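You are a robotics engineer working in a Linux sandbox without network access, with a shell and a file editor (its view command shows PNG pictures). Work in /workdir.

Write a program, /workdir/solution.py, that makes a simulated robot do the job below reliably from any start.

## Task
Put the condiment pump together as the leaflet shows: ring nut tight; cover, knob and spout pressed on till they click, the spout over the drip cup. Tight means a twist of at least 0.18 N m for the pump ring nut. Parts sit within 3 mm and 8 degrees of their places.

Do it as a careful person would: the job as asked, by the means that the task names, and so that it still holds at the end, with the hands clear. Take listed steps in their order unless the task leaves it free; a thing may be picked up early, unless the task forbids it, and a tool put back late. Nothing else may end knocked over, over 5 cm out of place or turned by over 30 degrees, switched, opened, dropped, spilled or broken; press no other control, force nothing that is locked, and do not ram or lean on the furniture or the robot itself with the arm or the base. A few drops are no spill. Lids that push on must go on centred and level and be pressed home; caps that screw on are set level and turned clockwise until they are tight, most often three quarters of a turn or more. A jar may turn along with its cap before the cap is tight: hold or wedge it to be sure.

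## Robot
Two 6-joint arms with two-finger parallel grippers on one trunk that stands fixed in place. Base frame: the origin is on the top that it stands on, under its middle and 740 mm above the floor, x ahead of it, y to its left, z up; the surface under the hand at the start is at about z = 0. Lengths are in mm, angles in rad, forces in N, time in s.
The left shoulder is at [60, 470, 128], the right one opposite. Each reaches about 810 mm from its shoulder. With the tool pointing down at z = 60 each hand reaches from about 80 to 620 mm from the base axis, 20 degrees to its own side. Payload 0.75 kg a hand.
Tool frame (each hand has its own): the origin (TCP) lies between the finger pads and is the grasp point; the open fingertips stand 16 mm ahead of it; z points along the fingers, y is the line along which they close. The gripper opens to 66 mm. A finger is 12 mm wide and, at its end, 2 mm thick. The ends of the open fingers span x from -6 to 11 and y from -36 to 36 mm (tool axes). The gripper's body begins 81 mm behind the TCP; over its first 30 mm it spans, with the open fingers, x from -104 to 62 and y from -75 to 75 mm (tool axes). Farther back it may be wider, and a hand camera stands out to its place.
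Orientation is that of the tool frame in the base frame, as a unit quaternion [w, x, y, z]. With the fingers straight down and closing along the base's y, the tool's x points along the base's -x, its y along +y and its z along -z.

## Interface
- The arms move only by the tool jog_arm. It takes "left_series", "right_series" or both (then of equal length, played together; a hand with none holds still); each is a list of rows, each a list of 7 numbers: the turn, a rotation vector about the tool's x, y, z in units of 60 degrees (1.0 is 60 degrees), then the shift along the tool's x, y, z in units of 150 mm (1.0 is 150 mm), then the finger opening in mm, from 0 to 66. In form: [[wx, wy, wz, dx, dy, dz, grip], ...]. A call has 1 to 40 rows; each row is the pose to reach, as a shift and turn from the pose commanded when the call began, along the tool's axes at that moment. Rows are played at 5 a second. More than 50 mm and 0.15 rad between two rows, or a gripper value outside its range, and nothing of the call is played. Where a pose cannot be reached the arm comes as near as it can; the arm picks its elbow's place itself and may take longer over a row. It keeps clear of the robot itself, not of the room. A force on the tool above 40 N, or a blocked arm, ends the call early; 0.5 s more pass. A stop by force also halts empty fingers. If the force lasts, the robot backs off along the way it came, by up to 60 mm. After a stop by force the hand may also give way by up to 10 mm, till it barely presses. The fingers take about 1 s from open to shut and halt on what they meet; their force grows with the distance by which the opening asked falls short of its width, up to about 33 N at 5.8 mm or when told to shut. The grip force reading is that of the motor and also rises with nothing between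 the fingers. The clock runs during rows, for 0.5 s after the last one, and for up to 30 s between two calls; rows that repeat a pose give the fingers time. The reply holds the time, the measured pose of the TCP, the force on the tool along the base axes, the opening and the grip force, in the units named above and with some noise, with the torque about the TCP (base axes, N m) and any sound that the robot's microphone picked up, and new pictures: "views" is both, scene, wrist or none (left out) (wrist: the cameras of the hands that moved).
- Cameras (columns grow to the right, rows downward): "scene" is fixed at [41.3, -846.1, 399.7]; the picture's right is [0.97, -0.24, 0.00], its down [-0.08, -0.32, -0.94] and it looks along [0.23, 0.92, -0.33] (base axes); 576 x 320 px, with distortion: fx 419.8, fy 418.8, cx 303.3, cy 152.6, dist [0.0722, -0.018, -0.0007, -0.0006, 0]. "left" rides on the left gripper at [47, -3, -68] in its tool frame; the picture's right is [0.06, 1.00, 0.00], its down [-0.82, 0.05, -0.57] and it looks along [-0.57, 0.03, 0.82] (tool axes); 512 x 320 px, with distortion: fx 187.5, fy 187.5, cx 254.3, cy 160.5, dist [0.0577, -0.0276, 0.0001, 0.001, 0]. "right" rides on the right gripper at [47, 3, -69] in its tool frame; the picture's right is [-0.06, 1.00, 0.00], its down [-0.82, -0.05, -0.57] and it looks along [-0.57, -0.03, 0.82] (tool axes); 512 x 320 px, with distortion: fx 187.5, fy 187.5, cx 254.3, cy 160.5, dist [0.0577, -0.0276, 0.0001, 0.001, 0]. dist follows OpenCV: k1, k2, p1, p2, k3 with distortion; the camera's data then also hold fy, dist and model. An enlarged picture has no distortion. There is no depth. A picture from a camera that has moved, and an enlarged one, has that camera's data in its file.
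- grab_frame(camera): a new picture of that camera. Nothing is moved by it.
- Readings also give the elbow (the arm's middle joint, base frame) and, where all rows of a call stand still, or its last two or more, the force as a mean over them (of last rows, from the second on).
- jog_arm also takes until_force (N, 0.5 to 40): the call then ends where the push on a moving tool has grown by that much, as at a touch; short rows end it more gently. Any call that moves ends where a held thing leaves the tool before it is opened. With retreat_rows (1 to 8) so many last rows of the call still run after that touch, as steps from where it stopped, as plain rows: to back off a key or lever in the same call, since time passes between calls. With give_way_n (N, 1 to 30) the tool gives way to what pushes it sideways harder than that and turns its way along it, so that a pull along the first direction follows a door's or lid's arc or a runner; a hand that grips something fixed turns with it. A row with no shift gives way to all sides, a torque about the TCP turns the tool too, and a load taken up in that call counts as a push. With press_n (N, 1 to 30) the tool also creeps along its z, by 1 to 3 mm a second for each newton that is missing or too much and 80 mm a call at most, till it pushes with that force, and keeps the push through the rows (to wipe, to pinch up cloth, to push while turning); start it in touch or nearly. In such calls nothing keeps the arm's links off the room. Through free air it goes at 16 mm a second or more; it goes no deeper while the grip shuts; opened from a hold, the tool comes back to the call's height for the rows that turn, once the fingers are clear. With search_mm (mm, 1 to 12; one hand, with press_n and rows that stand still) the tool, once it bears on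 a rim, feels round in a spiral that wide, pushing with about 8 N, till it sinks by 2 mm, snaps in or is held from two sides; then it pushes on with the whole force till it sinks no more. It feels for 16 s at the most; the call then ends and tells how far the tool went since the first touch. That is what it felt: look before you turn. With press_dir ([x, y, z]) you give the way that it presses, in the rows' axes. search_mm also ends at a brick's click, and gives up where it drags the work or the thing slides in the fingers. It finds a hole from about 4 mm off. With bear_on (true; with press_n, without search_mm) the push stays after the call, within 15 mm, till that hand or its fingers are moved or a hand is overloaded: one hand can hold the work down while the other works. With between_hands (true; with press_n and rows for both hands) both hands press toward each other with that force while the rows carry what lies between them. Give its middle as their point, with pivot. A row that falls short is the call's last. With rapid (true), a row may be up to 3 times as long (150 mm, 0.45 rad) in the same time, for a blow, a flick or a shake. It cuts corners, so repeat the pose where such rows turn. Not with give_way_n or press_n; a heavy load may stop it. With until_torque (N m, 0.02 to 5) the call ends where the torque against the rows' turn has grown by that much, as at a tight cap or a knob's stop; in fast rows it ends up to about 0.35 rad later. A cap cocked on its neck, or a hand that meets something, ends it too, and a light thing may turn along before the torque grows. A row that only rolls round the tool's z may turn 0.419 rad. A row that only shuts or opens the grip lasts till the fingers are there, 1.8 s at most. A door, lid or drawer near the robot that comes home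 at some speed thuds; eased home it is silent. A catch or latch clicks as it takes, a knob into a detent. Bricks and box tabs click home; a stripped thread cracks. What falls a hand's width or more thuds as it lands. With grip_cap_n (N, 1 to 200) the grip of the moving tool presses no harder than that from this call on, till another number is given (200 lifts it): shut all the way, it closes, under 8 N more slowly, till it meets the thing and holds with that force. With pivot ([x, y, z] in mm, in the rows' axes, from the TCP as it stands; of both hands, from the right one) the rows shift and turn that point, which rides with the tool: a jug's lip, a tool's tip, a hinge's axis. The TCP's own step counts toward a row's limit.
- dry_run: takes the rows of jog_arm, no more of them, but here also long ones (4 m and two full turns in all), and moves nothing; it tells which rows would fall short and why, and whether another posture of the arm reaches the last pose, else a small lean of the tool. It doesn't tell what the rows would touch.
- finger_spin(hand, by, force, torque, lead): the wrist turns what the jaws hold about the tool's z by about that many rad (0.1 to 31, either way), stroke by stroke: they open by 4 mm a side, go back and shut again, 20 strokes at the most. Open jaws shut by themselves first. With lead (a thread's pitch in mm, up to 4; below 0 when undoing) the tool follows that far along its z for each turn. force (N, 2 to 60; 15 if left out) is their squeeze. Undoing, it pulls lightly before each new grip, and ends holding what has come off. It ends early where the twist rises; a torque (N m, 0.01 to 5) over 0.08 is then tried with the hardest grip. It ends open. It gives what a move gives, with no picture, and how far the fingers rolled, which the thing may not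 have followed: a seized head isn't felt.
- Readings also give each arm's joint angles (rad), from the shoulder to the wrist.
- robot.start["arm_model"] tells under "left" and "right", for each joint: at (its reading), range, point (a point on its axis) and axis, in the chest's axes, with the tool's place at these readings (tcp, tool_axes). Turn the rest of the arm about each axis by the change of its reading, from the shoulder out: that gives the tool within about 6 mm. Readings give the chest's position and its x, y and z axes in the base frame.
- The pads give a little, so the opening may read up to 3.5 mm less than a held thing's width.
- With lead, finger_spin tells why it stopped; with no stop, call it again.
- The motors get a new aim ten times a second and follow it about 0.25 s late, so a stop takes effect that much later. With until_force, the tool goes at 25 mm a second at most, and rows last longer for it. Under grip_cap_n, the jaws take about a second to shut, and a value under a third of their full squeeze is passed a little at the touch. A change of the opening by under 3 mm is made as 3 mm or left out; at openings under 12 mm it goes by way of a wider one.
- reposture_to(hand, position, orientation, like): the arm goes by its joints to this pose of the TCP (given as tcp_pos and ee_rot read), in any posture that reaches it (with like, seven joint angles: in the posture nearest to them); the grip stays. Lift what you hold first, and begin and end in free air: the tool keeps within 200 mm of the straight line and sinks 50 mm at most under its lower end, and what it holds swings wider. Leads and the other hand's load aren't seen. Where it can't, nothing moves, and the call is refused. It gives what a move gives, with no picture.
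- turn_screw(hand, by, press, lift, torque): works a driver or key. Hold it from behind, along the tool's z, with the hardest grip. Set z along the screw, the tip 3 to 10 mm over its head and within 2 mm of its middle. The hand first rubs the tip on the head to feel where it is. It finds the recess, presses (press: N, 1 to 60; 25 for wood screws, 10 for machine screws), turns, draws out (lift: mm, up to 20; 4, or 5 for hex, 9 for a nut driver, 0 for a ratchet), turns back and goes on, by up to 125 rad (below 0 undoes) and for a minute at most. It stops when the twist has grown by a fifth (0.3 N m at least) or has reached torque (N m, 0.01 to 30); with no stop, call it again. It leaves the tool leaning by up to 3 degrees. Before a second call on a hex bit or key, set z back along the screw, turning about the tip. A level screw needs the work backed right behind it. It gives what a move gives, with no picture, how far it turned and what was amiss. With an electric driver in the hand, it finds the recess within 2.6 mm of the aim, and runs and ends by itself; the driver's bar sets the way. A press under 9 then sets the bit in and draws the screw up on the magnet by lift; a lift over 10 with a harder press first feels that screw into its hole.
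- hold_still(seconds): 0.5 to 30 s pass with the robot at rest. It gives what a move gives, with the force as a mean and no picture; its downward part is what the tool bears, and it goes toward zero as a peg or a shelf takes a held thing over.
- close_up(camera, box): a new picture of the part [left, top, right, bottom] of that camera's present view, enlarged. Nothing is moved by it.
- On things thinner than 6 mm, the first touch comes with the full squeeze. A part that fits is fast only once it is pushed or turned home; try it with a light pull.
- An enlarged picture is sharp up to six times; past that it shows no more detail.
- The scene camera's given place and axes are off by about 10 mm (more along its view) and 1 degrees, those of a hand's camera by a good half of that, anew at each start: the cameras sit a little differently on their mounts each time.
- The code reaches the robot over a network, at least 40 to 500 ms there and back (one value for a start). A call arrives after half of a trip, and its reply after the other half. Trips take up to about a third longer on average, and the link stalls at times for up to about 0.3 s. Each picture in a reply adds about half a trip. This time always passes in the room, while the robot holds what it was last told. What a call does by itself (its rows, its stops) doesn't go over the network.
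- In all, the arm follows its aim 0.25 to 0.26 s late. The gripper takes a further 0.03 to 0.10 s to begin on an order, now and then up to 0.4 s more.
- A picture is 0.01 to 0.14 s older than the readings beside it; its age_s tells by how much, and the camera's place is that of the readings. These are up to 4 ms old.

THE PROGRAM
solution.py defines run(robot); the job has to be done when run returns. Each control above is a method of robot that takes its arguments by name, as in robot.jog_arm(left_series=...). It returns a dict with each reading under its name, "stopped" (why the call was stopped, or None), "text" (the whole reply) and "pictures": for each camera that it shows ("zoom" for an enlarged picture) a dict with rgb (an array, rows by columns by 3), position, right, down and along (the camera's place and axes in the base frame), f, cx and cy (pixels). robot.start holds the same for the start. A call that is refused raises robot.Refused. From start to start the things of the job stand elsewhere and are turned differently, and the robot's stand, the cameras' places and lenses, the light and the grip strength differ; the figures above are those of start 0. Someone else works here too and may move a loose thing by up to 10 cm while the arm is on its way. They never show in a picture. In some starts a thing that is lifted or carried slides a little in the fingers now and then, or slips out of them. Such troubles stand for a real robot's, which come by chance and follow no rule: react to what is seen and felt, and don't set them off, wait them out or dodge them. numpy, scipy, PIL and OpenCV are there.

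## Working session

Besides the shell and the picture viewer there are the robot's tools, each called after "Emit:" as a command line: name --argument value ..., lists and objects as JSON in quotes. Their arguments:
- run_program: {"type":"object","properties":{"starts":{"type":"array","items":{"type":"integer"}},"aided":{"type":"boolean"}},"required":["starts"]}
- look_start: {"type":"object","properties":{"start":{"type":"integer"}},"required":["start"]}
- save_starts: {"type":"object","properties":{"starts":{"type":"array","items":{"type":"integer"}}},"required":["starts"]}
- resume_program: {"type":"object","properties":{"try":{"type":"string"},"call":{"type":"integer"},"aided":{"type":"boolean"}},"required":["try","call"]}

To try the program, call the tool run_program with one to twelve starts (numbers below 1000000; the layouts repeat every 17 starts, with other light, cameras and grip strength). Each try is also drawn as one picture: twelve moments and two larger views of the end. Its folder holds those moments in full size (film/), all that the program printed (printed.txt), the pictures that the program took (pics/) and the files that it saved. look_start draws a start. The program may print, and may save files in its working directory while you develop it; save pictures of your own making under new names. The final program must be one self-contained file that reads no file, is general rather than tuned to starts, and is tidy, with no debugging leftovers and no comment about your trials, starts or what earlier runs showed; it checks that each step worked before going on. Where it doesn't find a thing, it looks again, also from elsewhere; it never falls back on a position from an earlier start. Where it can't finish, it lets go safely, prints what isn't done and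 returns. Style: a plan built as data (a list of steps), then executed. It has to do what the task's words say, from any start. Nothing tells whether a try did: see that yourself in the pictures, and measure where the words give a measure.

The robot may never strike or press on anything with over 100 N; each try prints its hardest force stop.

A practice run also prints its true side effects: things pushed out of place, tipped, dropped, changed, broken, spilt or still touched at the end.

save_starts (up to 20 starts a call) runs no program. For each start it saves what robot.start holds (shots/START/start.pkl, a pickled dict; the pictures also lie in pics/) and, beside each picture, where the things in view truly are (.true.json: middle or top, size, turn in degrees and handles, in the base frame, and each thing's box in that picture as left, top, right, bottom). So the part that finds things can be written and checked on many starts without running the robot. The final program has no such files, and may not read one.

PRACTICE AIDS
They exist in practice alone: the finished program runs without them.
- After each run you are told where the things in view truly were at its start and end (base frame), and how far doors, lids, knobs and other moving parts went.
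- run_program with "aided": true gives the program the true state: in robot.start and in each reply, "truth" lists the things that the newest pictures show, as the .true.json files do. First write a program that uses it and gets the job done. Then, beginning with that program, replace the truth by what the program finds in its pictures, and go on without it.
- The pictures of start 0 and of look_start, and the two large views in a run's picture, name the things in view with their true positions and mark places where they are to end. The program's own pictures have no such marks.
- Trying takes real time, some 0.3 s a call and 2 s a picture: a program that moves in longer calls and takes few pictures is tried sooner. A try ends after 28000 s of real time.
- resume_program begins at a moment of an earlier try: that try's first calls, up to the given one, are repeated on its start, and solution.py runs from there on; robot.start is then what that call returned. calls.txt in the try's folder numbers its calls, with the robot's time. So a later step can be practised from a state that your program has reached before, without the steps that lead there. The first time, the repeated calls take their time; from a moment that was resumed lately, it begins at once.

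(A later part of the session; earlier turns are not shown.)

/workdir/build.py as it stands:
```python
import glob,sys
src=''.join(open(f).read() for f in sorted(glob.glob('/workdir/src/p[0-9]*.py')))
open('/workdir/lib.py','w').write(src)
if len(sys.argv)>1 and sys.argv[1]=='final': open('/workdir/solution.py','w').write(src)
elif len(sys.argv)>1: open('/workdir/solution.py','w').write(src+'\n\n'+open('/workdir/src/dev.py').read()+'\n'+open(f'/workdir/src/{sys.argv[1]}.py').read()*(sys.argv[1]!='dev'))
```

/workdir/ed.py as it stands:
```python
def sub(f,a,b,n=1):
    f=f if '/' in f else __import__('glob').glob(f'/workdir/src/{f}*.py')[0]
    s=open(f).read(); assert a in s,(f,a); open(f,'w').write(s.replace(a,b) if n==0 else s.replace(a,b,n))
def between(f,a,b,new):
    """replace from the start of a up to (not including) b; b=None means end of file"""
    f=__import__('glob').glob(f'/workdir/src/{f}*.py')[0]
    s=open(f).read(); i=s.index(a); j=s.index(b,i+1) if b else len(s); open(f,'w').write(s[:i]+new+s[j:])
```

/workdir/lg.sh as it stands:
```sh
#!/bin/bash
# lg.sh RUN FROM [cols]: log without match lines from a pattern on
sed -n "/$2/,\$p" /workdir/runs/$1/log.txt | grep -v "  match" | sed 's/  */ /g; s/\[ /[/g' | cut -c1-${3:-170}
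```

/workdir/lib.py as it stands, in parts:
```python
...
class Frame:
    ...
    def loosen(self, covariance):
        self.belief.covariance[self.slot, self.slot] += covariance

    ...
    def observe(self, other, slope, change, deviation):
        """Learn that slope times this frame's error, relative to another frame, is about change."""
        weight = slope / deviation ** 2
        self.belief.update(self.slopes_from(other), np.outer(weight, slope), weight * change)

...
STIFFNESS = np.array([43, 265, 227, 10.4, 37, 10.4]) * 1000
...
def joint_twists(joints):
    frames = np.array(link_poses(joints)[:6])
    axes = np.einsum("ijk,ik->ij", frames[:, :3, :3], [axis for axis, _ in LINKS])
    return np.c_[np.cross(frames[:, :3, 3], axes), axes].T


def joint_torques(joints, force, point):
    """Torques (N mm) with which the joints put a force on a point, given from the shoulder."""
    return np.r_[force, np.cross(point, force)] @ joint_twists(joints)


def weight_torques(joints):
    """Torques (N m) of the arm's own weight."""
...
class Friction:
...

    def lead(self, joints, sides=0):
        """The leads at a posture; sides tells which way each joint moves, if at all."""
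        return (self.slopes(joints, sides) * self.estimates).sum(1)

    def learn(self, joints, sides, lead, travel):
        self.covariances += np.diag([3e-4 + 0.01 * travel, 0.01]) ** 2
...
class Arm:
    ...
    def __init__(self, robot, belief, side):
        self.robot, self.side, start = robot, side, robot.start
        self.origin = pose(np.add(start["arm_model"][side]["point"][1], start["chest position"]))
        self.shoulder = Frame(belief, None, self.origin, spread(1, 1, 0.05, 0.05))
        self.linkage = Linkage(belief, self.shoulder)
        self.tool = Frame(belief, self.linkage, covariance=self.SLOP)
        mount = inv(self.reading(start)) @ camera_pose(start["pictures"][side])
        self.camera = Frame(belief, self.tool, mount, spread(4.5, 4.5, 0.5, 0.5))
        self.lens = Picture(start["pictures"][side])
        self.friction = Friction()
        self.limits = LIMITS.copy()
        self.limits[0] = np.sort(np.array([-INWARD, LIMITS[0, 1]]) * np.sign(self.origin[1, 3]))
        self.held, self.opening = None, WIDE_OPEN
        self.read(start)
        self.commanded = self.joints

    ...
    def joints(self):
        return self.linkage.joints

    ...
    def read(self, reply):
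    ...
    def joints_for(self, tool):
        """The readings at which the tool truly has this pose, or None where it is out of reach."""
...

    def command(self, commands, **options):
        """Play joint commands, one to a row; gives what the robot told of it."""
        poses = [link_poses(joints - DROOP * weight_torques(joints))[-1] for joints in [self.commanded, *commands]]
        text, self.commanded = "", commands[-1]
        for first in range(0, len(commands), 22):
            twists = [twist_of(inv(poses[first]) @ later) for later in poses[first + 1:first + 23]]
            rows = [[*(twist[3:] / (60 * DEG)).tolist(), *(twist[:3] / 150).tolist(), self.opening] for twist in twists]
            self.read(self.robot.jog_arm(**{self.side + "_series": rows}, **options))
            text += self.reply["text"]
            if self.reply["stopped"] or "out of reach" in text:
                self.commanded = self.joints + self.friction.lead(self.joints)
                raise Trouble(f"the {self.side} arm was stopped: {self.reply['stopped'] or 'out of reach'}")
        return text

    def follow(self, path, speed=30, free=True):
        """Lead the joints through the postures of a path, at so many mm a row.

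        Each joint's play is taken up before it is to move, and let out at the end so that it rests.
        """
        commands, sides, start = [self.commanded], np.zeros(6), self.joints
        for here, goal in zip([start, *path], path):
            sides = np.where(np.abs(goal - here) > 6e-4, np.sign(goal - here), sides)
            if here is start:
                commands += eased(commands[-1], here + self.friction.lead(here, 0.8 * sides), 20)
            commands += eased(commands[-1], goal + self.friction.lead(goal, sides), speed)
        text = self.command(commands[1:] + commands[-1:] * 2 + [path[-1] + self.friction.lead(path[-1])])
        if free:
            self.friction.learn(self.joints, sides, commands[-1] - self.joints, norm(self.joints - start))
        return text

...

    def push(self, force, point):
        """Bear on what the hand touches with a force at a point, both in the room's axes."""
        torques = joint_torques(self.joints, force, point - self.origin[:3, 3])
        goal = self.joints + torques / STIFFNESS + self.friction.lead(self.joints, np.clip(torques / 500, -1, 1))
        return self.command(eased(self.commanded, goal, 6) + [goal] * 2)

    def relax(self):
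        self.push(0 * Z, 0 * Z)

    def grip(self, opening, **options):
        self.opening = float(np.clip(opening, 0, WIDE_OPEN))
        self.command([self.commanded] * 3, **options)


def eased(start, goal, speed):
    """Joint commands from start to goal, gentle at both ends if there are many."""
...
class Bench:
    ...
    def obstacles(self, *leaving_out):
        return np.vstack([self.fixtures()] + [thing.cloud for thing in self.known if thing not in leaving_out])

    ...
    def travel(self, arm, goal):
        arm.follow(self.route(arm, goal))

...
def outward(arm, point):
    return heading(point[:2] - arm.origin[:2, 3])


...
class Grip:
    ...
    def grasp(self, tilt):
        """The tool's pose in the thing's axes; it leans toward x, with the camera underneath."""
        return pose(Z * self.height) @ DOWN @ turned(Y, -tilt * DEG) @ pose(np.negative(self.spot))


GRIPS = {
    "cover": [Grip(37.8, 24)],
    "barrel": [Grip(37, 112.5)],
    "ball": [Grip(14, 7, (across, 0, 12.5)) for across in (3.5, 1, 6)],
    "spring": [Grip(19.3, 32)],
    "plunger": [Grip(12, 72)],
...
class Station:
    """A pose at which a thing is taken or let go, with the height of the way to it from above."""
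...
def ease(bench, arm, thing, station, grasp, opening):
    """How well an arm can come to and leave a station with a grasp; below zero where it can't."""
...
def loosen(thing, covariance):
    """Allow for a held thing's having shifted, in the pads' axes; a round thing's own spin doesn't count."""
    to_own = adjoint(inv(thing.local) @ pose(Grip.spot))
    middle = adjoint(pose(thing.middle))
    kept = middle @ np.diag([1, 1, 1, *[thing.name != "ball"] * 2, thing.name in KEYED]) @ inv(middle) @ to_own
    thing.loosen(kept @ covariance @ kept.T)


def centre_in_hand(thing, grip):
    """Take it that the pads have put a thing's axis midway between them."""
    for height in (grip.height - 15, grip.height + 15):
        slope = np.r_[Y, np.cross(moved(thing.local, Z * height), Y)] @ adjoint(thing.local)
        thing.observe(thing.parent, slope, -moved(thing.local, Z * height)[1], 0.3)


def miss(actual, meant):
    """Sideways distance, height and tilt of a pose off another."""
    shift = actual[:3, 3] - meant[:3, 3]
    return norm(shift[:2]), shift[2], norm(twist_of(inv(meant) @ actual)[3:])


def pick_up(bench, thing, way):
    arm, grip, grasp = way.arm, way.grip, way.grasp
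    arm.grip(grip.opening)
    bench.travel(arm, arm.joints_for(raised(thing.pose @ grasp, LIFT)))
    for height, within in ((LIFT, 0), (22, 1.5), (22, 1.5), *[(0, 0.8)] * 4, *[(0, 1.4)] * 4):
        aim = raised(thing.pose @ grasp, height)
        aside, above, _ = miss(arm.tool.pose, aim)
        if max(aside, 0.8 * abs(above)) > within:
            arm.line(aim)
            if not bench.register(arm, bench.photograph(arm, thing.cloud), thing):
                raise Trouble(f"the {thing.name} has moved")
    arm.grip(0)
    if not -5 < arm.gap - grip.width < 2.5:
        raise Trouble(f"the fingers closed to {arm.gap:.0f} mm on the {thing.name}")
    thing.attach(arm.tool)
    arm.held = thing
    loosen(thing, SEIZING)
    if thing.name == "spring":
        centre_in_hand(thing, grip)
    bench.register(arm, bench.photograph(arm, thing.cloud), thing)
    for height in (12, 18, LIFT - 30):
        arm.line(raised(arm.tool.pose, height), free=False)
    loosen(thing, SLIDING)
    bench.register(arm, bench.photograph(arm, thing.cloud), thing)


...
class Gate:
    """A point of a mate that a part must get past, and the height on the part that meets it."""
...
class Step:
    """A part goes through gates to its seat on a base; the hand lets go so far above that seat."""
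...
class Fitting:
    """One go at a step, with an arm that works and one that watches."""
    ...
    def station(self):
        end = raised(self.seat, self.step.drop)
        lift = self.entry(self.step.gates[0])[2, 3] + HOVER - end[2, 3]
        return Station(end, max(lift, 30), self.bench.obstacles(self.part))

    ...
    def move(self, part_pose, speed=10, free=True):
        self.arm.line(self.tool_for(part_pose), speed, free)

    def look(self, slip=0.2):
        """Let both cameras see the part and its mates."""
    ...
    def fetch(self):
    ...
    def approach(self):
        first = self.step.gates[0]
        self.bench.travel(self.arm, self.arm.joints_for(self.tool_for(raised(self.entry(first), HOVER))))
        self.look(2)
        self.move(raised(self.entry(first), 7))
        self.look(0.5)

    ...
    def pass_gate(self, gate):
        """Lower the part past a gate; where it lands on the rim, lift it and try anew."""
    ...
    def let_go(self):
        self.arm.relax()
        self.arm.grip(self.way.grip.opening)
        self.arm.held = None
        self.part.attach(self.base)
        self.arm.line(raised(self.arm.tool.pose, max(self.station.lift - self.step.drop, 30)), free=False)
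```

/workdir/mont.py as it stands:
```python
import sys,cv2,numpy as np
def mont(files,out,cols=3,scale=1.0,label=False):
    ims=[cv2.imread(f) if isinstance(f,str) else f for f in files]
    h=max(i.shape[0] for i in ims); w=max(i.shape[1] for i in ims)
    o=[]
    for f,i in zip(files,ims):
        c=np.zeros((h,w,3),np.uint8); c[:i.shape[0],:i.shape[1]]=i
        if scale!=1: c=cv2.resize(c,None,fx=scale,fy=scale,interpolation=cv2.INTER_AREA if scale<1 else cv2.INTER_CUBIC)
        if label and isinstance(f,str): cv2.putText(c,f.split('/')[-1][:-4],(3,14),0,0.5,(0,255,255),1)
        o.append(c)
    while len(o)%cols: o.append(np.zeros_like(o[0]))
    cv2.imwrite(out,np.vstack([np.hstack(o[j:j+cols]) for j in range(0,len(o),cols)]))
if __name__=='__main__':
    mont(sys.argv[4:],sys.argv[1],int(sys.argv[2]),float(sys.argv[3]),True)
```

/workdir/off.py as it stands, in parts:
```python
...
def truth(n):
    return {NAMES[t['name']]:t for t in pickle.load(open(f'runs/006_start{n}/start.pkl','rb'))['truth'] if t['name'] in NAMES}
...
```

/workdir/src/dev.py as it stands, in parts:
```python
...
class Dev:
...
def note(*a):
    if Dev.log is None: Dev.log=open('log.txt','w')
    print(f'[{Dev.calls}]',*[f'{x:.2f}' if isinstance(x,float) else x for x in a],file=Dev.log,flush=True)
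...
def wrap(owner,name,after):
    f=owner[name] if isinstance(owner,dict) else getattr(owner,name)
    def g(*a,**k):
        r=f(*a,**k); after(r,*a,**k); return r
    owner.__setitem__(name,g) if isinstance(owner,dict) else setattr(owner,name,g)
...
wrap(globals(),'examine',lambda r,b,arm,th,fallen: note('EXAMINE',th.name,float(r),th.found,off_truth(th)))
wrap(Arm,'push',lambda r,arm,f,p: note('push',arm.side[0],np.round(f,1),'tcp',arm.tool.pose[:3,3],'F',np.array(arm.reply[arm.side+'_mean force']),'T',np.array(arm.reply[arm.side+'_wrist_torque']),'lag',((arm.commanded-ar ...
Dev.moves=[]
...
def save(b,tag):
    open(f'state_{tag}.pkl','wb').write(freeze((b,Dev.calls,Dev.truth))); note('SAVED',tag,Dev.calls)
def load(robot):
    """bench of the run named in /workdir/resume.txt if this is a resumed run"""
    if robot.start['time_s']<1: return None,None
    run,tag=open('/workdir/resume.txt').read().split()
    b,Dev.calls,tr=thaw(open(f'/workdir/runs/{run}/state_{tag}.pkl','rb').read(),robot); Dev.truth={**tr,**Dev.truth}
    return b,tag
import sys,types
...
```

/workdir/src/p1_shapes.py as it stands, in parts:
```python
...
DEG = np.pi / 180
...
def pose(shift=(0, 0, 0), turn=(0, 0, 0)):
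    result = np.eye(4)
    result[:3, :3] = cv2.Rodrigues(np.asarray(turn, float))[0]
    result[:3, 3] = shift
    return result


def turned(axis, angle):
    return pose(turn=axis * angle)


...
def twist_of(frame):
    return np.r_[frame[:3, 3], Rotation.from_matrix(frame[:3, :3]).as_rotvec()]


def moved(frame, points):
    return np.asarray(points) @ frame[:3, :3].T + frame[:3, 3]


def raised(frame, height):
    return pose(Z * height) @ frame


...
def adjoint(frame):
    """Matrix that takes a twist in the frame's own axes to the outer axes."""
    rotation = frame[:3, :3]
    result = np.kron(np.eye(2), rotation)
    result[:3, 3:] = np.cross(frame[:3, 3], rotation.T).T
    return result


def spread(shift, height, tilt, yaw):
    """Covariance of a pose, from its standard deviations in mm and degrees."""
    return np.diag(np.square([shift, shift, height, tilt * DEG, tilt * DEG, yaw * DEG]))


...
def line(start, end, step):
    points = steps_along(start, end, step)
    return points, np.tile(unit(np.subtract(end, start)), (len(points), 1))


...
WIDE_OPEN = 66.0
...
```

View /workdir/v/a.png

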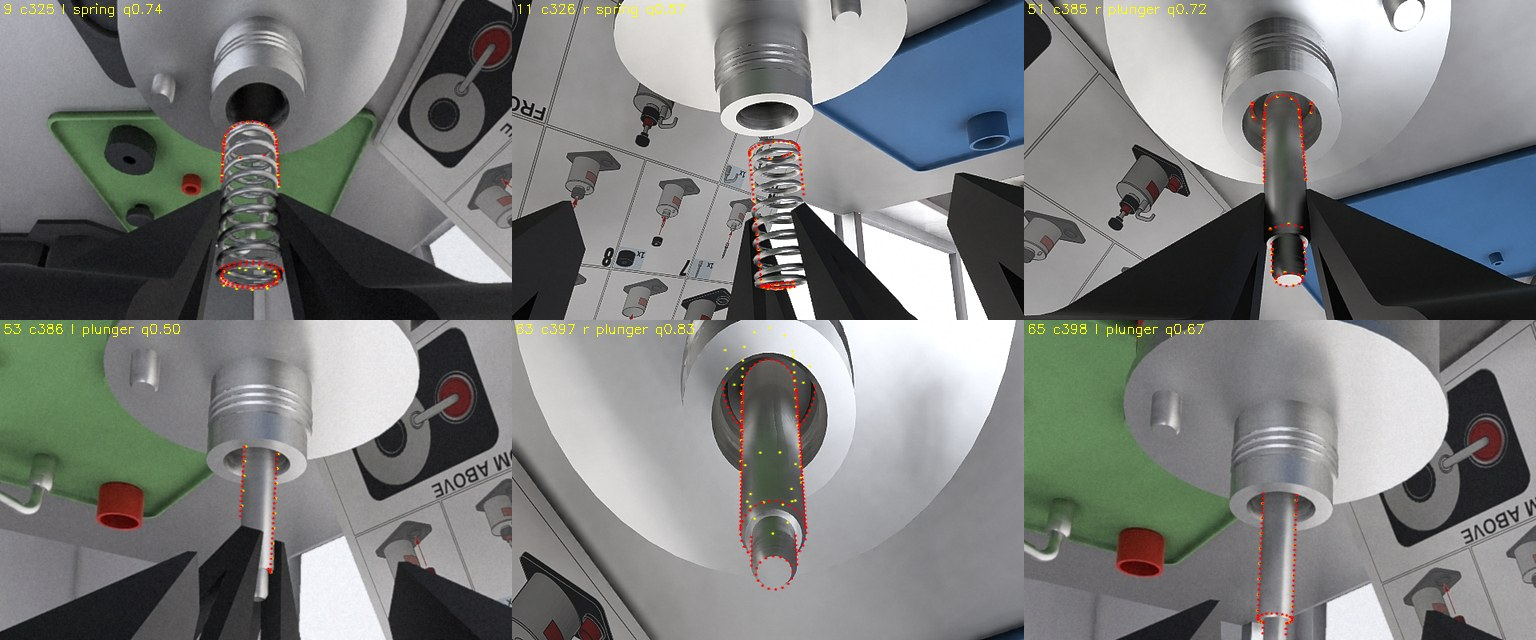

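```bash
cd /workdir && python3 - <<'E'
from ed import *
sub('p6','*[thing.name != "ball"] * 2','*[thing.name not in ("ball", "spring")] * 2')
between('p6','def centre_in_hand','def miss(','''def centre_in_hand(thing, grip):
    """Take it that the pads have put a thing's axis midway between them."""
    middle = moved(thing.local, Z * grip.height)
    thing.observe(thing.parent, np.r_[Y, np.cross(middle, Y)] @ adjoint(thing.local), -middle[1], 0.3)


''')
sub('p6','''    if thing.name == "spring":
        centre_in_hand''','''    centre_in_hand''')
sub('p3','''        self.held, self.opening = None, WIDE_OPEN
''','''        self.held, self.opening, self.wrench = None, WIDE_OPEN, np.zeros(6)
''')
sub('p3','''def joint_torques(joints, force, point):
    """Torques (N mm) with which the joints put a force on a point, given from the shoulder."""
    return np.r_[force, np.cross(point, force)] @ joint_twists(joints)


''','')
sub('p3','''    def command(self, commands''','''    def lead(self, joints, sides=0):
        """How far the command must lead a posture to overcome friction and put on the wrench."""
        return self.friction.lead(joints, sides) + self.wrench @ joint_twists(joints) / STIFFNESS

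    def command(self, commands''')
sub('p3','self.commanded = self.joints + self.friction.lead(self.joints)\n                raise','self.commanded, self.wrench = self.joints + self.friction.lead(self.joints), np.zeros(6)\n                raise')
sub('p3','here + self.friction.lead(here, 0.8 * sides)','here + self.lead(here, 0.8 * sides)')
sub('p3','goal + self.friction.lead(goal, sides)','goal + self.lead(goal, sides)')
sub('p3','[path[-1] + self.friction.lead(path[-1])]','[path[-1] + self.lead(path[-1])]')
between('p3','    def push(self','    def relax','''    def push(self, force, point, torque=0 * Z):
        """Bear on what the hand touches with a force at a point and a torque (N mm), in the room's axes."""
        self.wrench = np.r_[force, np.cross(point - self.origin[:3, 3], force) + torque]
        goal = self.joints + self.lead(self.joints, np.clip(self.wrench @ joint_twists(self.joints) / 500, -1, 1))
        return self.command(eased(self.commanded, goal, 6) + [goal] * 2)

''')
sub('dev','lambda r,arm,f,p: note','lambda r,arm,f,p,*a: note')
E
cat > src/x5.py <<'E'
def rel(f,txt=''):
    t=Dev.truth.get(f.part.name,{}); note('REL',txt,f.part.name,twist_of(inv(f.seat)@f.part.pose)*[1,1,1,57.3,57.3,57.3],t.get('foot_top_z'),t.get('tilt'),'age',Dev.calls-t.get('call',0),'yaws',[Dev.truth[n]['yaw'] for n in('nut','cover','jar','barrel')])
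wrap(Fitting,'look',lambda r,f,*a: rel(f,str([t.name for t in r])))
def axial(arm,pt):
    r=arm.reply; F=np.array(r.get(arm.side+'_mean force',r[arm.side+'_contact_force'])); T=np.array(r[arm.side+'_wrist_torque'])
    w=np.linalg.solve(joint_twists(arm.joints).T,STIFFNESS*(arm.commanded-arm.joints-arm.friction.lead(arm.joints)))
    mine=(w[3:]-np.cross(pt-arm.origin[:3,3],w[:3]))/1000
    note('TORQ',T+np.cross(arm.tool.pose[:3,3]-pt,F)/1000,'mine',mine,'F',F,'lag',((arm.commanded-arm.joints)*1000).round(0),'q35',arm.joints[[3,5]],'gap',arm.gap)
@guarded
def run(robot):
    b,tag=load(robot)
    step=Step("nut",(Gate("plunger",(0,0,90),21),Gate("plunger",(0,0,79),21),Gate("barrel",(0,0,115))),"barrel",(0,0,94),'',2)
    f=Fitting(b,step); note('STEP',step.part)
    try: f.fetch()
    except Trouble as e: note('TROUBLE',e); f.fetch()
    f.approach()
    for g in step.gates: f.pass_gate(g); note('GATE passed')
    f.move(f.station.pose,5,False); f.look()
    f.arm.push(-4*Z,f.part.centre); f.look()
    f.let_go(); f.look(); save(b,'nuton')
    arm,nut=f.arm,f.part; grip=GRIPS['nut'][0]
    base=pose(nut.pose[:3,3],Z*outward(arm,nut.pose[:3,3])); st=Station(base,12,b.obstacles(nut))
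    for tilt in (0,5,10,15,20): note(tilt,[round(ease(b,arm,nut,st,turned(Z,a*DEG)@grip.grasp(tilt),64)) for a in range(-120,121,15)])
    tool=lambda a: pose(nut.pose[:3,3],Z*(outward(arm,nut.pose[:3,3])+a*DEG))@grip.grasp(12)
    arm.grip(64); b.travel(arm,arm.joints_for(raised(tool(60),40)))
    for k in range(9):
        arm.line(tool(60)); arm.line(tool(60)); arm.grip(0); axial(arm,nut.centre)
        arm.push(-6*Z,nut.centre)
        for a0 in (60,30,0):
            arm.follow([arm.joints_for(tool(a)) for a in np.arange(a0-7.5,a0-31,-7.5)],10,False); axial(arm,nut.centre)
        arm.relax(); arm.grip(64); nut.loosen(spread(.1,.5,.1,0)); b.things['jar'].loosen(spread(.5,0,0,3)); f.look()
        arm.follow([arm.joints_for(tool(a)) for a in np.arange(-22.5,61,7.5)],20)
E
python3 build.py x5 && python3 -c "import solution" && echo "024_start4 plunger" > resume.txt; head -3 runs/024_start4/calls.txt; tail -1 runs/024_start4/calls.txt
```

```text
1 5.0 s jog_arm
2 7.8 s jog_arm
3 7.8 s grab_frame
399 718.0 s grab_frame
```

Emit:
resume_program --try "024_start4" --call 399 --aided true

```text
start 4: the program ran to its end; ended at 718 s after 0 calls; force stops 0; side effects: none; picture: runs/025_start4/film.png
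truly, at the start (base frame, mm): pump jar middle [337.0, -45.0, 56.0], turned -79.0 degrees; pump barrel middle [451.0, 316.0, 62.0], turned 5.0 degrees; valve ball middle [204.0, 390.0, 11.0], turned -145.0 degrees; pump spring middle [287.0, 435.0, 32.0], turned 30.0 degrees; pump plunger middle [382.0, -220.0, 49.0], turned 90.0 degrees; portion collar middle [294.0, -261.0, 12.0], turned -153.0 degrees; drip cup middle [447.0, -402.0, 19.0], turned -31.0 degrees; pump cover middle [219.0, 290.0, 20.0], turned -90.0 degrees; pump ring nut middle [240.0, -196.0, 17.0], turned -48.0 degrees; pump knob middle [207.0, -327.0, 18.0], turned -2.0 degrees; pump spout middle [344.0, -369.0, 30.0], turned -110.0 degrees; condiment pump leaflet middle [597.0, 10.0, 133.0], turned -90.0 degrees; green drying tray middle [327.0, -295.0, 8.0], turned -90.0 degrees; blue drying tray middle [327.0, 315.0, 15.0], turned -90.0 degrees
truly, at the end (base frame, mm): pump jar middle [337.0, -45.0, 56.0], turned -79.0 degrees; pump barrel middle [370.0, -39.0, 89.0], turned -8.0 degrees; pump plunger middle [370.0, -39.0, 153.0], turned 116.0 degrees; portion collar middle [294.0, -261.0, 12.0], turned -153.0 degrees; drip cup middle [447.0, -402.0, 19.0], turned -31.0 degrees; pump cover middle [371.0, -38.0, 120.0], turned -79.0 degrees; pump ring nut middle [240.0, -196.0, 17.0], turned -48.0 degrees; pump knob middle [207.0, -327.0, 18.0], turned -2.0 degrees; condiment pump leaflet middle [597.0, 10.0, 133.0], turned -90.0 degrees; blue drying tray middle [327.0, 315.0, 15.0], turned -90.0 degrees; green drying tray middle [327.0, -295.0, 8.0], turned -90.0 degrees
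EXC AttributeError("'Arm' object has no attribute 'wrench'")
end 399 89
```

```bash
cd /workdir && python3 - <<'E'
from ed import *
sub('dev',"    return b,tag","    for a in b.arms: a.__dict__.setdefault('wrench',np.zeros(6))\n    return b,tag")
E
python3 build.py x5
```

```text
(no output)
```

Emit:
resume_program --try "024_start4" --call 399 --aided true

```text
start 4: the program ran to its end; ended at 1189 s after 202 calls; force stops 0; side effects: none; picture: runs/026_start4/film.png
truly, at the start (base frame, mm): pump jar middle [337.0, -45.0, 56.0], turned -79.0 degrees; pump barrel middle [451.0, 316.0, 62.0], turned 5.0 degrees; valve ball middle [204.0, 390.0, 11.0], turned -145.0 degrees; pump spring middle [287.0, 435.0, 32.0], turned 30.0 degrees; pump plunger middle [382.0, -220.0, 49.0], turned 90.0 degrees; portion collar middle [294.0, -261.0, 12.0], turned -153.0 degrees; drip cup middle [447.0, -402.0, 19.0], turned -31.0 degrees; pump cover middle [219.0, 290.0, 20.0], turned -90.0 degrees; pump ring nut middle [240.0, -196.0, 17.0], turned -48.0 degrees; pump knob middle [207.0, -327.0, 18.0], turned -2.0 degrees; pump spout middle [344.0, -369.0, 30.0], turned -110.0 degrees; condiment pump leaflet middle [597.0, 10.0, 133.0], turned -90.0 degrees; green drying tray middle [327.0, -295.0, 8.0], turned -90.0 degrees; blue drying tray middle [327.0, 315.0, 15.0], turned -90.0 degrees
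truly, at the end (base frame, mm): pump jar middle [337.0, -47.0, 56.0], turned -80.0 degrees; pump barrel middle [371.0, -42.0, 89.0], turned -9.0 degrees; pump plunger middle [371.0, -42.0, 153.0], turned 115.0 degrees; portion collar middle [294.0, -261.0, 12.0], turned -153.0 degrees; drip cup middle [447.0, -402.0, 19.0], turned -31.0 degrees; pump cover middle [371.0, -41.0, 120.0], turned -80.0 degrees; pump ring nut middle [371.0, -41.0, 141.0], turned 130.0 degrees; pump knob middle [207.0, -327.0, 18.0], turned -2.0 degrees; pump spout middle [344.0, -369.0, 30.0], turned -110.0 degrees; condiment pump leaflet middle [597.0, 10.0, 133.0], turned -90.0 degrees; green drying tray middle [327.0, -295.0, 8.0], turned -90.0 degrees; blue drying tray middle [327.0, 315.0, 15.0], turned -90.0 degrees
end 601 392
```

```bash
cd /workdir && ./lg.sh 026_start4 "STEP nut" 170 | grep -E "REL|SOUND|STEP|INHAND|SAVED|TROU|GATE|TORQ|STOP|\] [0-9]+ \[" | sed "s/\['plunger', 'barrel', 'nut'\]/all/; s/age 0 //" | head -70
```

```text
[399] STEP nut
[423] INHAND nut right tilt 30.00 merit 24.11 spot [3.14 0.01 10.56] axis.y -0.03 pitch 0.24
[428] REL ['nut', 'barrel', 'plunger'] nut [0.97 -0.7 63.96 -0.6 -0.34 -0.19] [189.0, 215.0] 1 yaws [-140.0, -79.0, -79.0, -8.0]
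[431] REL ['nut', 'barrel', 'plunger'] nut [-0.56 0.18 59.15 0.03 0.14 0.28] [184.0, 209.0] 0 yaws [-140.0, -79.0, -79.0, -8.0]
[436] REL ['nut', 'barrel', 'plunger'] nut [1. -0.23 44.77 -0.12 -0.43 -0.23] [170.0, 195.0] 0 yaws [-140.0, -79.0, -79.0, -8.0]
[436] GATE passed
[439] REL ['nut', 'barrel', 'plunger'] nut [-0.41 0.29 34.14 -0.25 -0.17 -0.2 ] [159.0, 184.0] 0 yaws [-140.0, -79.0, -79.0, -8.0]
[439] GATE passed
[443] REL ['nut', 'plunger'] nut [-0.19 -0.08 13.62 -0.18 -0.14 -0.01] [139.0, 164.0] 0 yaws [-140.0, -79.0, -79.0, -8.0]
[443] GATE passed
[446] REL ['nut', 'plunger'] nut [-0.29 0.39 9.99 0.05 0.03 -0.42] [135.0, 160.0] 0 yaws [-140.0, -79.0, -79.0, -8.0]
[449] REL ['nut', 'plunger'] nut [-0.28 0.34 10.01 -0.1 -0.02 -0.38] [135.0, 160.0] 0 yaws [-140.0, -79.0, -79.0, -8.0]
[454] REL ['nut', 'plunger'] nut [-0.24 0.36 9.97 -0.19 0.07 -0.6 ] [135.0, 160.0] 0 yaws [-140.0, -79.0, -79.0, -8.0]
[454] SAVED nuton 454
[454] 0 [8, 8, 8, 8, 8, 8, 8, 8, 8, 8, 8, 8, 8, 8, 8, 8, 8]
[454] 5 [7, 8, 8, 9, 9, 9, 10, 10, 10, 10, 10, 9, 9, 9, 8, 8, 7]
[454] 10 [-1, 7, 8, 9, 9, 9, 10, 10, 10, 10, 10, 10, 10, 9, 8, 7, -1]
[454] 15 [-1, -1, 8, 9, 9, 9, 9, 10, 10, 10, 10, 10, 10, 9, 8, -1, -1]
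[454] 20 [-1, -1, 8, 8, 9, 9, 9, 10, 10, 10, 10, 10, 10, 10, 8, -1, -1]
[460] TORQ [0.19 -0.23 0.01] mine [3.43 -2.49 -0.56] F [-2.56 -3.1 -0.95] lag [0. -7. -0. 5. -3. -2.] q35 [0.14 -1.07] gap 48.20
[463] TORQ [0.32 -0.1 -0. ] mine [4.15 -2.96 -0.36] F [-1.3 -3.4 2.2] lag [-1. 4. 11. 0. -2. 4.] q35 [0.06 -0.53] gap 48.20
[465] TORQ [0.1 -0.3 0.04] mine [1.62 -1.23 -0.03] F [-1.7 -3.3 0.7] lag [1. 6. 5. 7. 5. 7.] q35 [-0.05 0.04] gap 48.20
[467] TORQ [-0.58 -0.23 -0.06] mine [5.47 -4.07 0.77] F [3. 3.8 6.7] lag [4. 1. 13. 10. -5. 6.] q35 [-0.15 0.62] gap 48.20
[471] REL ['nut', 'plunger'] nut [-0.2 0.34 9.5 -0.18 0.04 -0.61] [135.0, 160.0] 0 yaws [130.0, -80.0, -80.0, -9.0]
[476] TORQ [0.22 -0.18 -0.08] mine [2.88 -2.08 -0.45] F [-3.65 -5.14 -1.65] lag [3. -7. 5. 2. -5. -4.] q35 [0.14 -1.07] gap 48.40
[479] TORQ [0.23 -0.09 0.03] mine [-2.21 1.78 0.18] F [-2.4 -2.2 1.7] lag [0. 12. 3. 2. 10. 2.] q35 [0.05 -0.53] gap 48.40
[481] TORQ [-0.13 -0.17 0.04] mine [-2.26 1.55 -0.2 ] F [2.2 1. 3.4] lag [3. 12. 3. 6. 10. 10.] q35 [-0.05 0.04] gap 48.40
[483] TORQ [-0.4 -0.41 0.04] mine [0.1 -0.46 -0.22] F [1.4 0.4 4.1] lag [8. 8. 8. 6. 4. 19.] q35 [-0.15 0.61] gap 48.40
[487] REL ['nut', 'plunger'] nut [-0.18 0.3 8.83 -0.17 0. -0.62] [134.0, 159.0] 0 yaws [40.0, -80.0, -80.0, -9.0]
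[492] TORQ [-0.13 -0.09 0.01] mine [2.06 -1.48 -0.31] F [1.19 1.77 -0.46] lag [1. -6. 4. 2. -2. -2.] q35 [0.14 -1.06] gap 48.40
[495] TORQ [-0.17 0.12 0.05] mine [0.95 -0.57 -0.08] F [4.5 6. 6.6] lag [-1. 7. 11. 0. 7. 3.] q35 [0.06 -0.53] gap 48.40
[497] TORQ [0.01 -0.7 -0.05] mine [0.66 -0.51 -0.1 ] F [-1.2 -3.5 0.4] lag [2. 7. 10. 9. 8. 12.] q35 [-0.05 0.04] gap 48.40
[499] TORQ [-0.64 -0.1 0.03] mine [2.67 -2.14 0.28] F [6.9 8.4 6.6] lag [6. 4. 15. 10. 3. 12.] q35 [-0.15 0.62] gap 48.40
[503] REL ['nut', 'plunger'] nut [-0.19 0.25 7.97 -0.13 -0.01 -0.64] [133.0, 158.0] 0 yaws [-51.0, -80.0, -80.0, -9.0]
[508] TORQ [-0.55 0.36 0.07] mine [0.06 0.01 -0.01] F [4.63 5.88 2.23] lag [-1. -8. 5. 3. 1. 1.] q35 [0.14 -1.07] gap 48.40
[511] TORQ [-0.22 -0.33 -0.01] mine [-0.99 0.81 0.02] F [2.7 4.6 3.1] lag [-2. 6. 11. -1. 9. 6.] q35 [0.06 -0.53] gap 48.40
[513] TORQ [0.13 -0.64 -0. ] mine [-1.62 1.13 -0.18] F [-1. -1.9 0.4] lag [0. 6. 10. 8. 10. 9.] q35 [-0.05 0.04] gap 48.40
[515] TORQ [-0.86 -0.13 -0. ] mine [0.72 -0.81 -0.16] F [8. 10.9 8.3] lag [4. 2. 15. 11. 5. 23.] q35 [-0.16 0.61] gap 48.40
[519] REL ['nut', 'plunger'] nut [-0.19 0.22 7.2 -0.16 0. -0.65] [132.0, 157.0] 0 yaws [-140.0, -80.0, -80.0, -9.0]
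[524] TORQ [-0.4 0.25 -0.01] mine [1.79 -1.34 -0.33] F [8.35 10.58 3.05] lag [-2. -9. 3. 3. -2. 0.] q35 [0.14 -1.07] gap 48.20
[527] TORQ [-0.12 0.17 0.07] mine [3.83 -2.73 -0.34] F [6.1 7.9 3.5] lag [-4. -1. 16. 1. -1. 5.] q35 [0.06 -0.53] gap 48.20
[529] TORQ [0.04 -0.46 0.02] mine [-0.25 0.12 -0.11] F [0.9 -0.4 1.3] lag [-0. 3. 6. 6. 10. 6.] q35 [-0.05 0.04] gap 48.20
[531] TORQ [-0.49 0.08 0.04] mine [2.18 -1.78 0.18] F [5. 7.2 3.5] lag [4. 0. 12. 9. 3. 11.] q35 [-0.15 0.62] gap 48.20
[535] REL ['nut', 'plunger'] nut [-0.12 0.07 6.45 -0.14 -0. -0.65] [132.0, 157.0] 0 yaws [130.0, -80.0, -80.0, -9.0]
[540] TORQ [0.15 -0.19 -0.02] mine [1.5 -1.11 -0.27] F [-3.9 -4.43 -1.32] lag [1. -3. 0. 2. -5. -2.] q35 [0.14 -1.07] gap 48.40
[543] TORQ [0.28 -0.26 -0. ] mine [-0.92 0.71 -0.03] F [-2.8 -4. 1.5] lag [-1. 12. 4. -2. 6. 7.] q35 [0.06 -0.54] gap 48.40
[545] TORQ [-0.3 -0.19 0.01] mine [-1.71 1.18 -0.2 ] F [0.2 1.2 4.1] lag [-0. 13. 2. 8. 10. 8.] q35 [-0.05 0.04] gap 48.40
[547] TORQ [0.1 -0.31 0.1 ] mine [2.51 -2.05 0.25] F [0.8 -1.1 3.4] lag [4. 7. 12. 8. -1. 8.] q35 [-0.15 0.62] gap 48.40
[551] REL ['nut', 'plunger'] nut [-0.08 0.03 5.71 -0.1 -0.02 -0.65] [131.0, 156.0] 0 yaws [39.0, -80.0, -80.0, -9.0]
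[556] TORQ [0.08 -0.11 -0.01] mine [0.74 -0.46 -0.1 ] F [0.72 1.05 0.18] lag [-2. -7. 2. 5. -1. -3.] q35 [0.13 -1.07] gap 48.40
[559] TORQ [-0.41 0.2 0.07] mine [-2.24 1.71 0.14] F [6.2 9.1 5.2] lag [-2. 9. 4. -3. 13. 2.] q35 [0.06 -0.53] gap 48.40
[561] TORQ [-0.49 -0.14 0. ] mine [0.19 -0.21 -0.13] F [6.8 9.2 4.1] lag [0. 5. 10. 7. 8. 10.] q35 [-0.05 0.04] gap 48.20
[563] TORQ [-0.54 -0.43 0.01] mine [1.93 -1.66 0.09] F [3.4 4.3 3.7] lag [5. 3. 14. 9. 2. 15.] q35 [-0.15 0.61] gap 48.20
[567] REL ['nut', 'plunger'] nut [-0.02 -0.02 4.96 -0.09 -0.06 -0.66] [130.0, 155.0] 0 yaws [-50.0, -80.0, -80.0, -9.0]
[572] TORQ [-0.14 0.03 0.01] mine [0.35 -0.25 -0.07] F [1.82 2.46 -0.13] lag [1. -4. -2. 3. -1. 2.] q35 [0.14 -1.07] gap 48.20
[575] TORQ [-0.1 0.06 0.05] mine [0.69 -0.46 -0.13] F [0.7 1.5 5.1] lag [-1. 8. 8. -2. 4. 9.] q35 [0.06 -0.54] gap 48.20
[577] TORQ [0.07 -0.56 0.06] mine [-0.79 0.59 -0.12] F [-3.3 -4. 0.9] lag [-1. 9. 4. 8. 7. 9.] q35 [-0.05 0.04] gap 48.20
[579] TORQ [-0.19 0.05 0.03] mine [3.88 -2.93 0.53] F [4. 5. 7.5] lag [4. 2. 15. 7. -5. 7.] q35 [-0.15 0.62] gap 48.20
[583] REL ['nut', 'plunger'] nut [0.04 -0.17 4.2 -0.09 -0.02 -0.66] [129.0, 154.0] 0 yaws [-140.0, -80.0, -80.0, -9.0]
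[588] TORQ [0.09 -0.07 0.03] mine [-0.55 0.39 0.11] F [-2.05 -2.43 -1.09] lag [2. -6. 0. -1. 1. 0.] q35 [0.14 -1.07] gap 48.20
[591] TORQ [0.16 -0.11 -0.02] mine [-0.47 0.48 0.05] F [1.1 2. 0.7] lag [-1. 5. 9. -1. 8. 3.] q35 [0.06 -0.53] gap 48.20
[593] TORQ [0.03 -0.36 0.05] mine [0.26 -0.22 -0.1 ] F [0.3 -0.9 0.7] lag [1. 4. 10. 6. 6. 11.] q35 [-0.05 0.04] gap 48.20
[595] TORQ [-0.56 -0.23 0.06] mine [-0.81 0.3 -0.34] F [7.7 8.3 4.9] lag [6. 5. 8. 9. 7. 19.] q35 [-0.16 0.61] gap 48.20
[599] REL ['nut', 'plunger'] nut [0.14 -0.29 3.53 -0.05 -0.03 -0.66] [129.0, 154.0] 0 yaws [130.0, -80.0, -80.0, -9.0]
```

```bash
cd /workdir && python3 - <<'E'
s=open('src/x5.py').read()
i=s.index("    f=Fitting(b,step); note"); j=s.index("    arm,nut=f.arm")
s=s[:i]+"    f=Fitting(b,step); f.arm,f.watcher=b.arms[1],b.arms[0]\n"+s[j:]
i=s.index("    for tilt in (0,5"); 
s=s[:i]+'''    tool=lambda a: pose(nut.pose[:3,3],Z*(outward(arm,nut.pose[:3,3])+a*DEG))@grip.grasp(8)
    arm.grip(64); b.travel(arm,arm.joints_for(raised(tool(90),40)))
    for k in range(9):
        arm.line(tool(90)); arm.line(tool(90)); arm.grip(0)
        arm.push(-8*Z,nut.centre)
        n=180 if k<4 else 20
        for a0 in range(90,-90,-n):
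            arm.follow([arm.joints_for(tool(a)) for a in np.arange(a0-10,a0-n-1,-10)],20,False); axial(arm,nut.centre)
        arm.relax(); arm.grip(64); nut.loosen(spread(.1,.5,.1,0)); b.things['jar'].loosen(spread(2,0,0,5)); f.look()
        arm.follow([arm.joints_for(tool(a)) for a in np.arange(-80,91,10)],20)
        save(b,f's{k}')
'''
s=s.replace("""/1000,'mine',mine,'F',F,'lag',((arm.commanded-arm.joints)*1000).round(0),'q35',arm.joints[[3,5]],'gap',arm.gap)""","""/1000,'F',F,'lag5',round((arm.commanded-arm.joints)[5]*1000),'q5',arm.joints[5],arm.gap)""")
open('src/x5.py','w').write(s)
E
python3 build.py x5; echo "026_start4 nuton" > resume.txt
```

```text
(no output)
```

Emit:
resume_program --try "026_start4" --call 454 --aided true

```text
start 4: the program ran to its end; ended at 813 s after 1 calls; force stops 0; side effects: none; picture: runs/027_start4/film.png
truly, at the start (base frame, mm): pump jar middle [337.0, -45.0, 56.0], turned -79.0 degrees; pump barrel middle [451.0, 316.0, 62.0], turned 5.0 degrees; valve ball middle [204.0, 390.0, 11.0], turned -145.0 degrees; pump spring middle [287.0, 435.0, 32.0], turned 30.0 degrees; pump plunger middle [382.0, -220.0, 49.0], turned 90.0 degrees; portion collar middle [294.0, -261.0, 12.0], turned -153.0 degrees; drip cup middle [447.0, -402.0, 19.0], turned -31.0 degrees; pump cover middle [219.0, 290.0, 20.0], turned -90.0 degrees; pump ring nut middle [240.0, -196.0, 17.0], turned -48.0 degrees; pump knob middle [207.0, -327.0, 18.0], turned -2.0 degrees; pump spout middle [344.0, -369.0, 30.0], turned -110.0 degrees; condiment pump leaflet middle [597.0, 10.0, 133.0], turned -90.0 degrees; green drying tray middle [327.0, -295.0, 8.0], turned -90.0 degrees; blue drying tray middle [327.0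, 315.0, 15.0], turned -90.0 degrees
truly, at the end (base frame, mm): pump jar middle [337.0, -45.0, 56.0], turned -79.0 degrees; pump barrel middle [370.0, -39.0, 89.0], turned -9.0 degrees; pump plunger middle [370.0, -40.0, 153.0], turned 116.0 degrees; portion collar middle [294.0, -261.0, 12.0], turned -153.0 degrees; drip cup middle [447.0, -402.0, 19.0], turned -31.0 degrees; pump cover middle [371.0, -39.0, 120.0], turned -80.0 degrees; pump ring nut middle [371.0, -39.0, 148.0], turned -142.0 degrees; pump knob middle [207.0, -327.0, 18.0], turned -2.0 degrees; pump spout middle [344.0, -369.0, 30.0], turned -110.0 degrees; condiment pump leaflet middle [597.0, 10.0, 133.0], turned -90.0 degrees; green drying tray middle [327.0, -295.0, 8.0], turned -90.0 degrees; blue drying tray middle [327.0, 315.0, 15.0], turned -90.0 degrees
EXC TypeError("unsupported operand type(s) for +: 'NoneType' and 'float'")
end 455 55
```

```bash
cd /workdir && grep -E "REL|SOUND|STEP|INHAND|SAVED|TROU|GATE|TORQ|STOP|Error" runs/027_start4/log.txt | sed 's/  */ /g; s/\[ /[/g; s/age 0 //' | cut -c1-130 | head -60
```

```text
TypeError: unsupported operand type(s) for +: 'NoneType' and 'float'
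```

```bash
cd /workdir && python3 - <<'E'
s=open('src/x5.py').read()
s=s.replace("grip.grasp(8)","grip.grasp(12)").replace("raised(tool(90),40)","raised(tool(80),25)").replace("tool(90)","tool(80)").replace("n=180 if","n=160 if").replace("range(90,-90,-n)","range(80,-80,-n)").replace("np.arange(-80,91,10)","np.arange(-70,81,10)").replace("k<4","k<6").replace("range(9)","range(10)")
open('src/x5.py','w').write(s)
E
python3 build.py x5
```

```text
(no output)
```

Emit:
resume_program --try "026_start4" --call 454 --aided true

```text
start 4: the program ran to its end; ended at 1185 s after 130 calls; force stops 0; side effects: pump nut is still touched; picture: runs/028_start4/film.png
truly, at the start (base frame, mm): pump jar middle [337.0, -45.0, 56.0], turned -79.0 degrees; pump barrel middle [451.0, 316.0, 62.0], turned 5.0 degrees; valve ball middle [204.0, 390.0, 11.0], turned -145.0 degrees; pump spring middle [287.0, 435.0, 32.0], turned 30.0 degrees; pump plunger middle [382.0, -220.0, 49.0], turned 90.0 degrees; portion collar middle [294.0, -261.0, 12.0], turned -153.0 degrees; drip cup middle [447.0, -402.0, 19.0], turned -31.0 degrees; pump cover middle [219.0, 290.0, 20.0], turned -90.0 degrees; pump ring nut middle [240.0, -196.0, 17.0], turned -48.0 degrees; pump knob middle [207.0, -327.0, 18.0], turned -2.0 degrees; pump spout middle [344.0, -369.0, 30.0], turned -110.0 degrees; condiment pump leaflet middle [597.0, 10.0, 133.0], turned -90.0 degrees; green drying tray middle [327.0, -295.0, 8.0], turned -90.0 degrees; blue drying tray middle [327.0, 315.0, 15.0], turned -90.0 degrees
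truly, at the end (base frame, mm): pump jar middle [326.0, -9.0, 61.0], turned -104.0 degrees; pump plunger middle [361.0, -9.0, 158.0], turned 76.0 degrees; portion collar middle [294.0, -261.0, 12.0], turned -153.0 degrees; drip cup middle [447.0, -402.0, 19.0], turned -31.0 degrees; pump cover middle [361.0, -12.0, 125.0], turned -118.0 degrees; pump ring nut middle [362.0, -10.0, 143.0], turned 147.0 degrees; pump knob middle [207.0, -327.0, 18.0], turned -2.0 degrees; pump spout middle [344.0, -369.0, 30.0], turned -110.0 degrees; condiment pump leaflet middle [597.0, 10.0, 133.0], turned -90.0 degrees; green drying tray middle [327.0, -295.0, 8.0], turned -90.0 degrees; blue drying tray middle [327.0, 315.0, 15.0], turned -90.0 degrees
EXC Trouble('the right arm was stopped: stopped in row 7 (right hand): the held thing left the tool; the commanded pose is now the measured one')
end 584 350
```

```bash
cd /workdir && grep -E "REL|SOUND|STEP|INHAND|SAVED|TROU|GATE|TORQ|STOP|Error" runs/028_start4/log.txt | sed 's/  */ /g; s/\[ /[/g; s/age 0 //' | cut -c1-130 | head -60
```

```text
[466] TORQ [0.31 -0.34 0.1 ] F [-3.4 -11. 0.6] lag5 1 q5 1.51 49.20
[470] REL ['nut', 'plunger'] nut [-0.38 -0.17 8.8 -0.17 -0.07 74.4 ] [134.0, 159.0] 0 yaws [55.0, -80.0, -79.0, -9.0]
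[474] SAVED s0 474
[482] TORQ [-0.31 0.24 -0.05] F [7.6 9.1 12.5] lag5 -7 q5 1.52 48.20
[486] REL ['nut', 'plunger'] nut [-0.32 -0.2 7.5 -0.1 -0.07 74.39] [133.0, 158.0] 0 yaws [-103.0, -80.0, -79.0, -9.0]
[490] SAVED s1 490
[498] TORQ [-0.13 0.17 0.05] F [5.8 6. 11.3] lag5 4 q5 1.50 49.60
[502] REL ['nut', 'plunger'] nut [-0.35 -0.22 6.23 -0.09 -0.05 74.38] [131.0, 156.0] 0 yaws [98.0, -80.0, -79.0, -9.0]
[506] SAVED s2 506
[514] TORQ [0.23 -0.22 0.08] F [1.9 -2.2 2. ] lag5 3 q5 1.51 49.40
[518] REL ['nut', 'plunger'] nut [-0.33 -0.21 4.82 -0.12 -0.05 74.38] [130.0, 155.0] 0 yaws [-64.0, -80.0, -80.0, -9.0]
[522] SAVED s3 522
[527] SOUND ['heard: pop']
[530] TORQ [-0.13 0.15 -0.05] F [7.2 8.4 11.6] lag5 2 q5 1.51 48.40
[534] REL ['nut', 'plunger'] nut [-0.32 -0.18 3.5 -0.08 -0.06 74.37] [129.0, 154.0] 0 yaws [137.0, -80.0, -80.0, -9.0]
[538] SAVED s4 538
[546] TORQ [-0.49 0.41 -0.08] F [7. 8.6 10.3] lag5 1 q5 1.51 49.60
[550] REL ['nut', 'plunger'] nut [-0.35 -0.19 2.2 -0.1 -0.04 74.37] [127.0, 152.0] 0 yaws [-21.0, -80.0, -80.0, -10.0]
[554] SAVED s5 554
[559] TORQ [0.18 0.19 0.04] F [0. 1.4 7.3] lag5 4 q5 -1.08 49.80
[560] TORQ [-0.2 -0.09 0.07] F [1.2 1.6 8.9] lag5 10 q5 -0.73 49.80
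[561] TORQ [-0.38 0.2 0.04] F [6.9 9.4 12.3] lag5 6 q5 -0.35 49.80
[562] TORQ [-0.37 0.25 0.04] F [8.2 9.4 11.9] lag5 6 q5 0.04 49.60
[563] TORQ [-0.11 0.3 0.05] F [7.4 8.1 8.9] lag5 2 q5 0.44 49.60
[564] TORQ [-0.14 -0.03 0.04] F [5.1 5.6 8.9] lag5 3 q5 0.81 49.60
[565] TORQ [-0.01 -0.13 0.25] F [0.6 -4.2 3.3] lag5 29 q5 1.14 49.60
[566] TORQ [0.02 0.1 0.25] F [-0.8 -6.9 1.8] lag5 26 q5 1.49 49.60
[570] REL ['nut', 'plunger'] nut [-0.39 -0.16 1.07 -0.14 -0.04 74.37] [126.0, 151.0] 0 yaws [179.0, -93.0, -80.0, -22.0]
[574] SAVED s6 574
[578] SOUND ['heard: snap']
[579] TORQ [-0.04 0.12 1.28] F [2.2 -0.8 4.8] lag5 128 q5 -1.20 48.80
[580] TORQ [-0.35 0.55 0.75] F [-2.3 -8.3 9.1] lag5 78 q5 -0.79 47.80
[581] TORQ [-0.02 0.49 0.77] F [-8.8 -10.6 6.7] lag5 67 q5 -0.41 47.80
[582] TORQ [-0.19 0.64 0.52] F [-6.8 -4.9 10.6] lag5 38 q5 0.01 43.20
[583] TORQ [0.37 -0.02 0.59] F [-12.3 -7.7 5. ] lag5 23 q5 0.42 35.20
[584] STOPPED jog_arm stopped in row 7 (right hand): the held thing left the tool; the commanded pose is now the measured one
```

```bash
cd /workdir && grep -v "  match" runs/028_start4/log.txt | sed 's/  */ /g; s/\[ /[/g; s/age 0 //' | awk -F'[][]' '($2>=523 && $2<=531)||($2>=574 && $2<=579)' | cut -c1-170; sed -n 523,531p runs/028_start4/calls.txt | tr '\n' ';'; rm -f v/a.png; python3 -c "
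import mont,glob
fs=sorted(glob.glob('runs/028_start4/ov/*l_nut.jpg')); print(len(fs))
mont.mont([fs[3],fs[4],fs[-1]],'v/a.png',3)"
```

```text
[523] line r to [371.7 -37.2 153.6] err [0.09 -0.11 0.3 ] rot [0.15 0.16 -0.13] F [0.5 0.5 -0.8] gap 64.40
[524] line r to [371.7 -37.2 153.6] err [-0.3 0.28 0.65] rot [0.05 -0.16 0.13] F [0.5 0.5 -1.1] gap 64.40
[525] grip r 0.00 -> 48.80 32.70
[526] push r [-0. -0. -8.] tcp [371.46 -36.73 154.56] F [-3.15 -2.24 10.39] T [0.13 0.15 -0.03] lag [-1. 23. 19. -20. 1. -3.]
[527] SOUND ['heard: pop']
[530] TORQ [-0.13 0.15 -0.05] F [7.2 8.4 11.6] lag5 2 q5 1.51 48.40
[531] push r [0. 0. 0.] tcp [372.87 -39.24 152.32] F [-3.46 -6.47 -2.57] T [0.22 -0.26 0.06] lag [-0. -5. -2. 2. 4. 0.]
[574] SAVED s6 574
[575] line r to [370.9 -37.9 149.9] err [1.02 0.1 0.38] rot [0.05 0.1 0.2 ] F [0.7 1.4 -0.6] gap 63.60
[576] line r to [370.9 -37.9 149.9] err [0.83 -0.08 -1.32] rot [0.03 0.1 -0.04] F [2.5 2.3 0.1] gap 63.60
[577] grip r 0.00 -> 48.20 32.80
[578] SOUND ['heard: snap']
[578] push r [-0. -0. -8.] tcp [371.91 -37.64 148.6 ] F [6.54 9.04 17.9 ] T [-0.3 0.64 0.08] lag [-2. 24. 19. -21. 5. -2.]
[579] TORQ [-0.04 0.12 1.28] F [2.2 -0.8 4.8] lag5 128 q5 -1.20 48.80
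523 1013.2 s jog_arm;524 1014.8 s jog_arm;525 1016.4 s jog_arm;526 1018.5 s jog_arm;527 1023.5 s jog_arm;528 1028.5 s jog_arm;529 1033.5 s jog_arm;530 1036.0 s jog_arm;531 1037.6 s jog_arm;7
```

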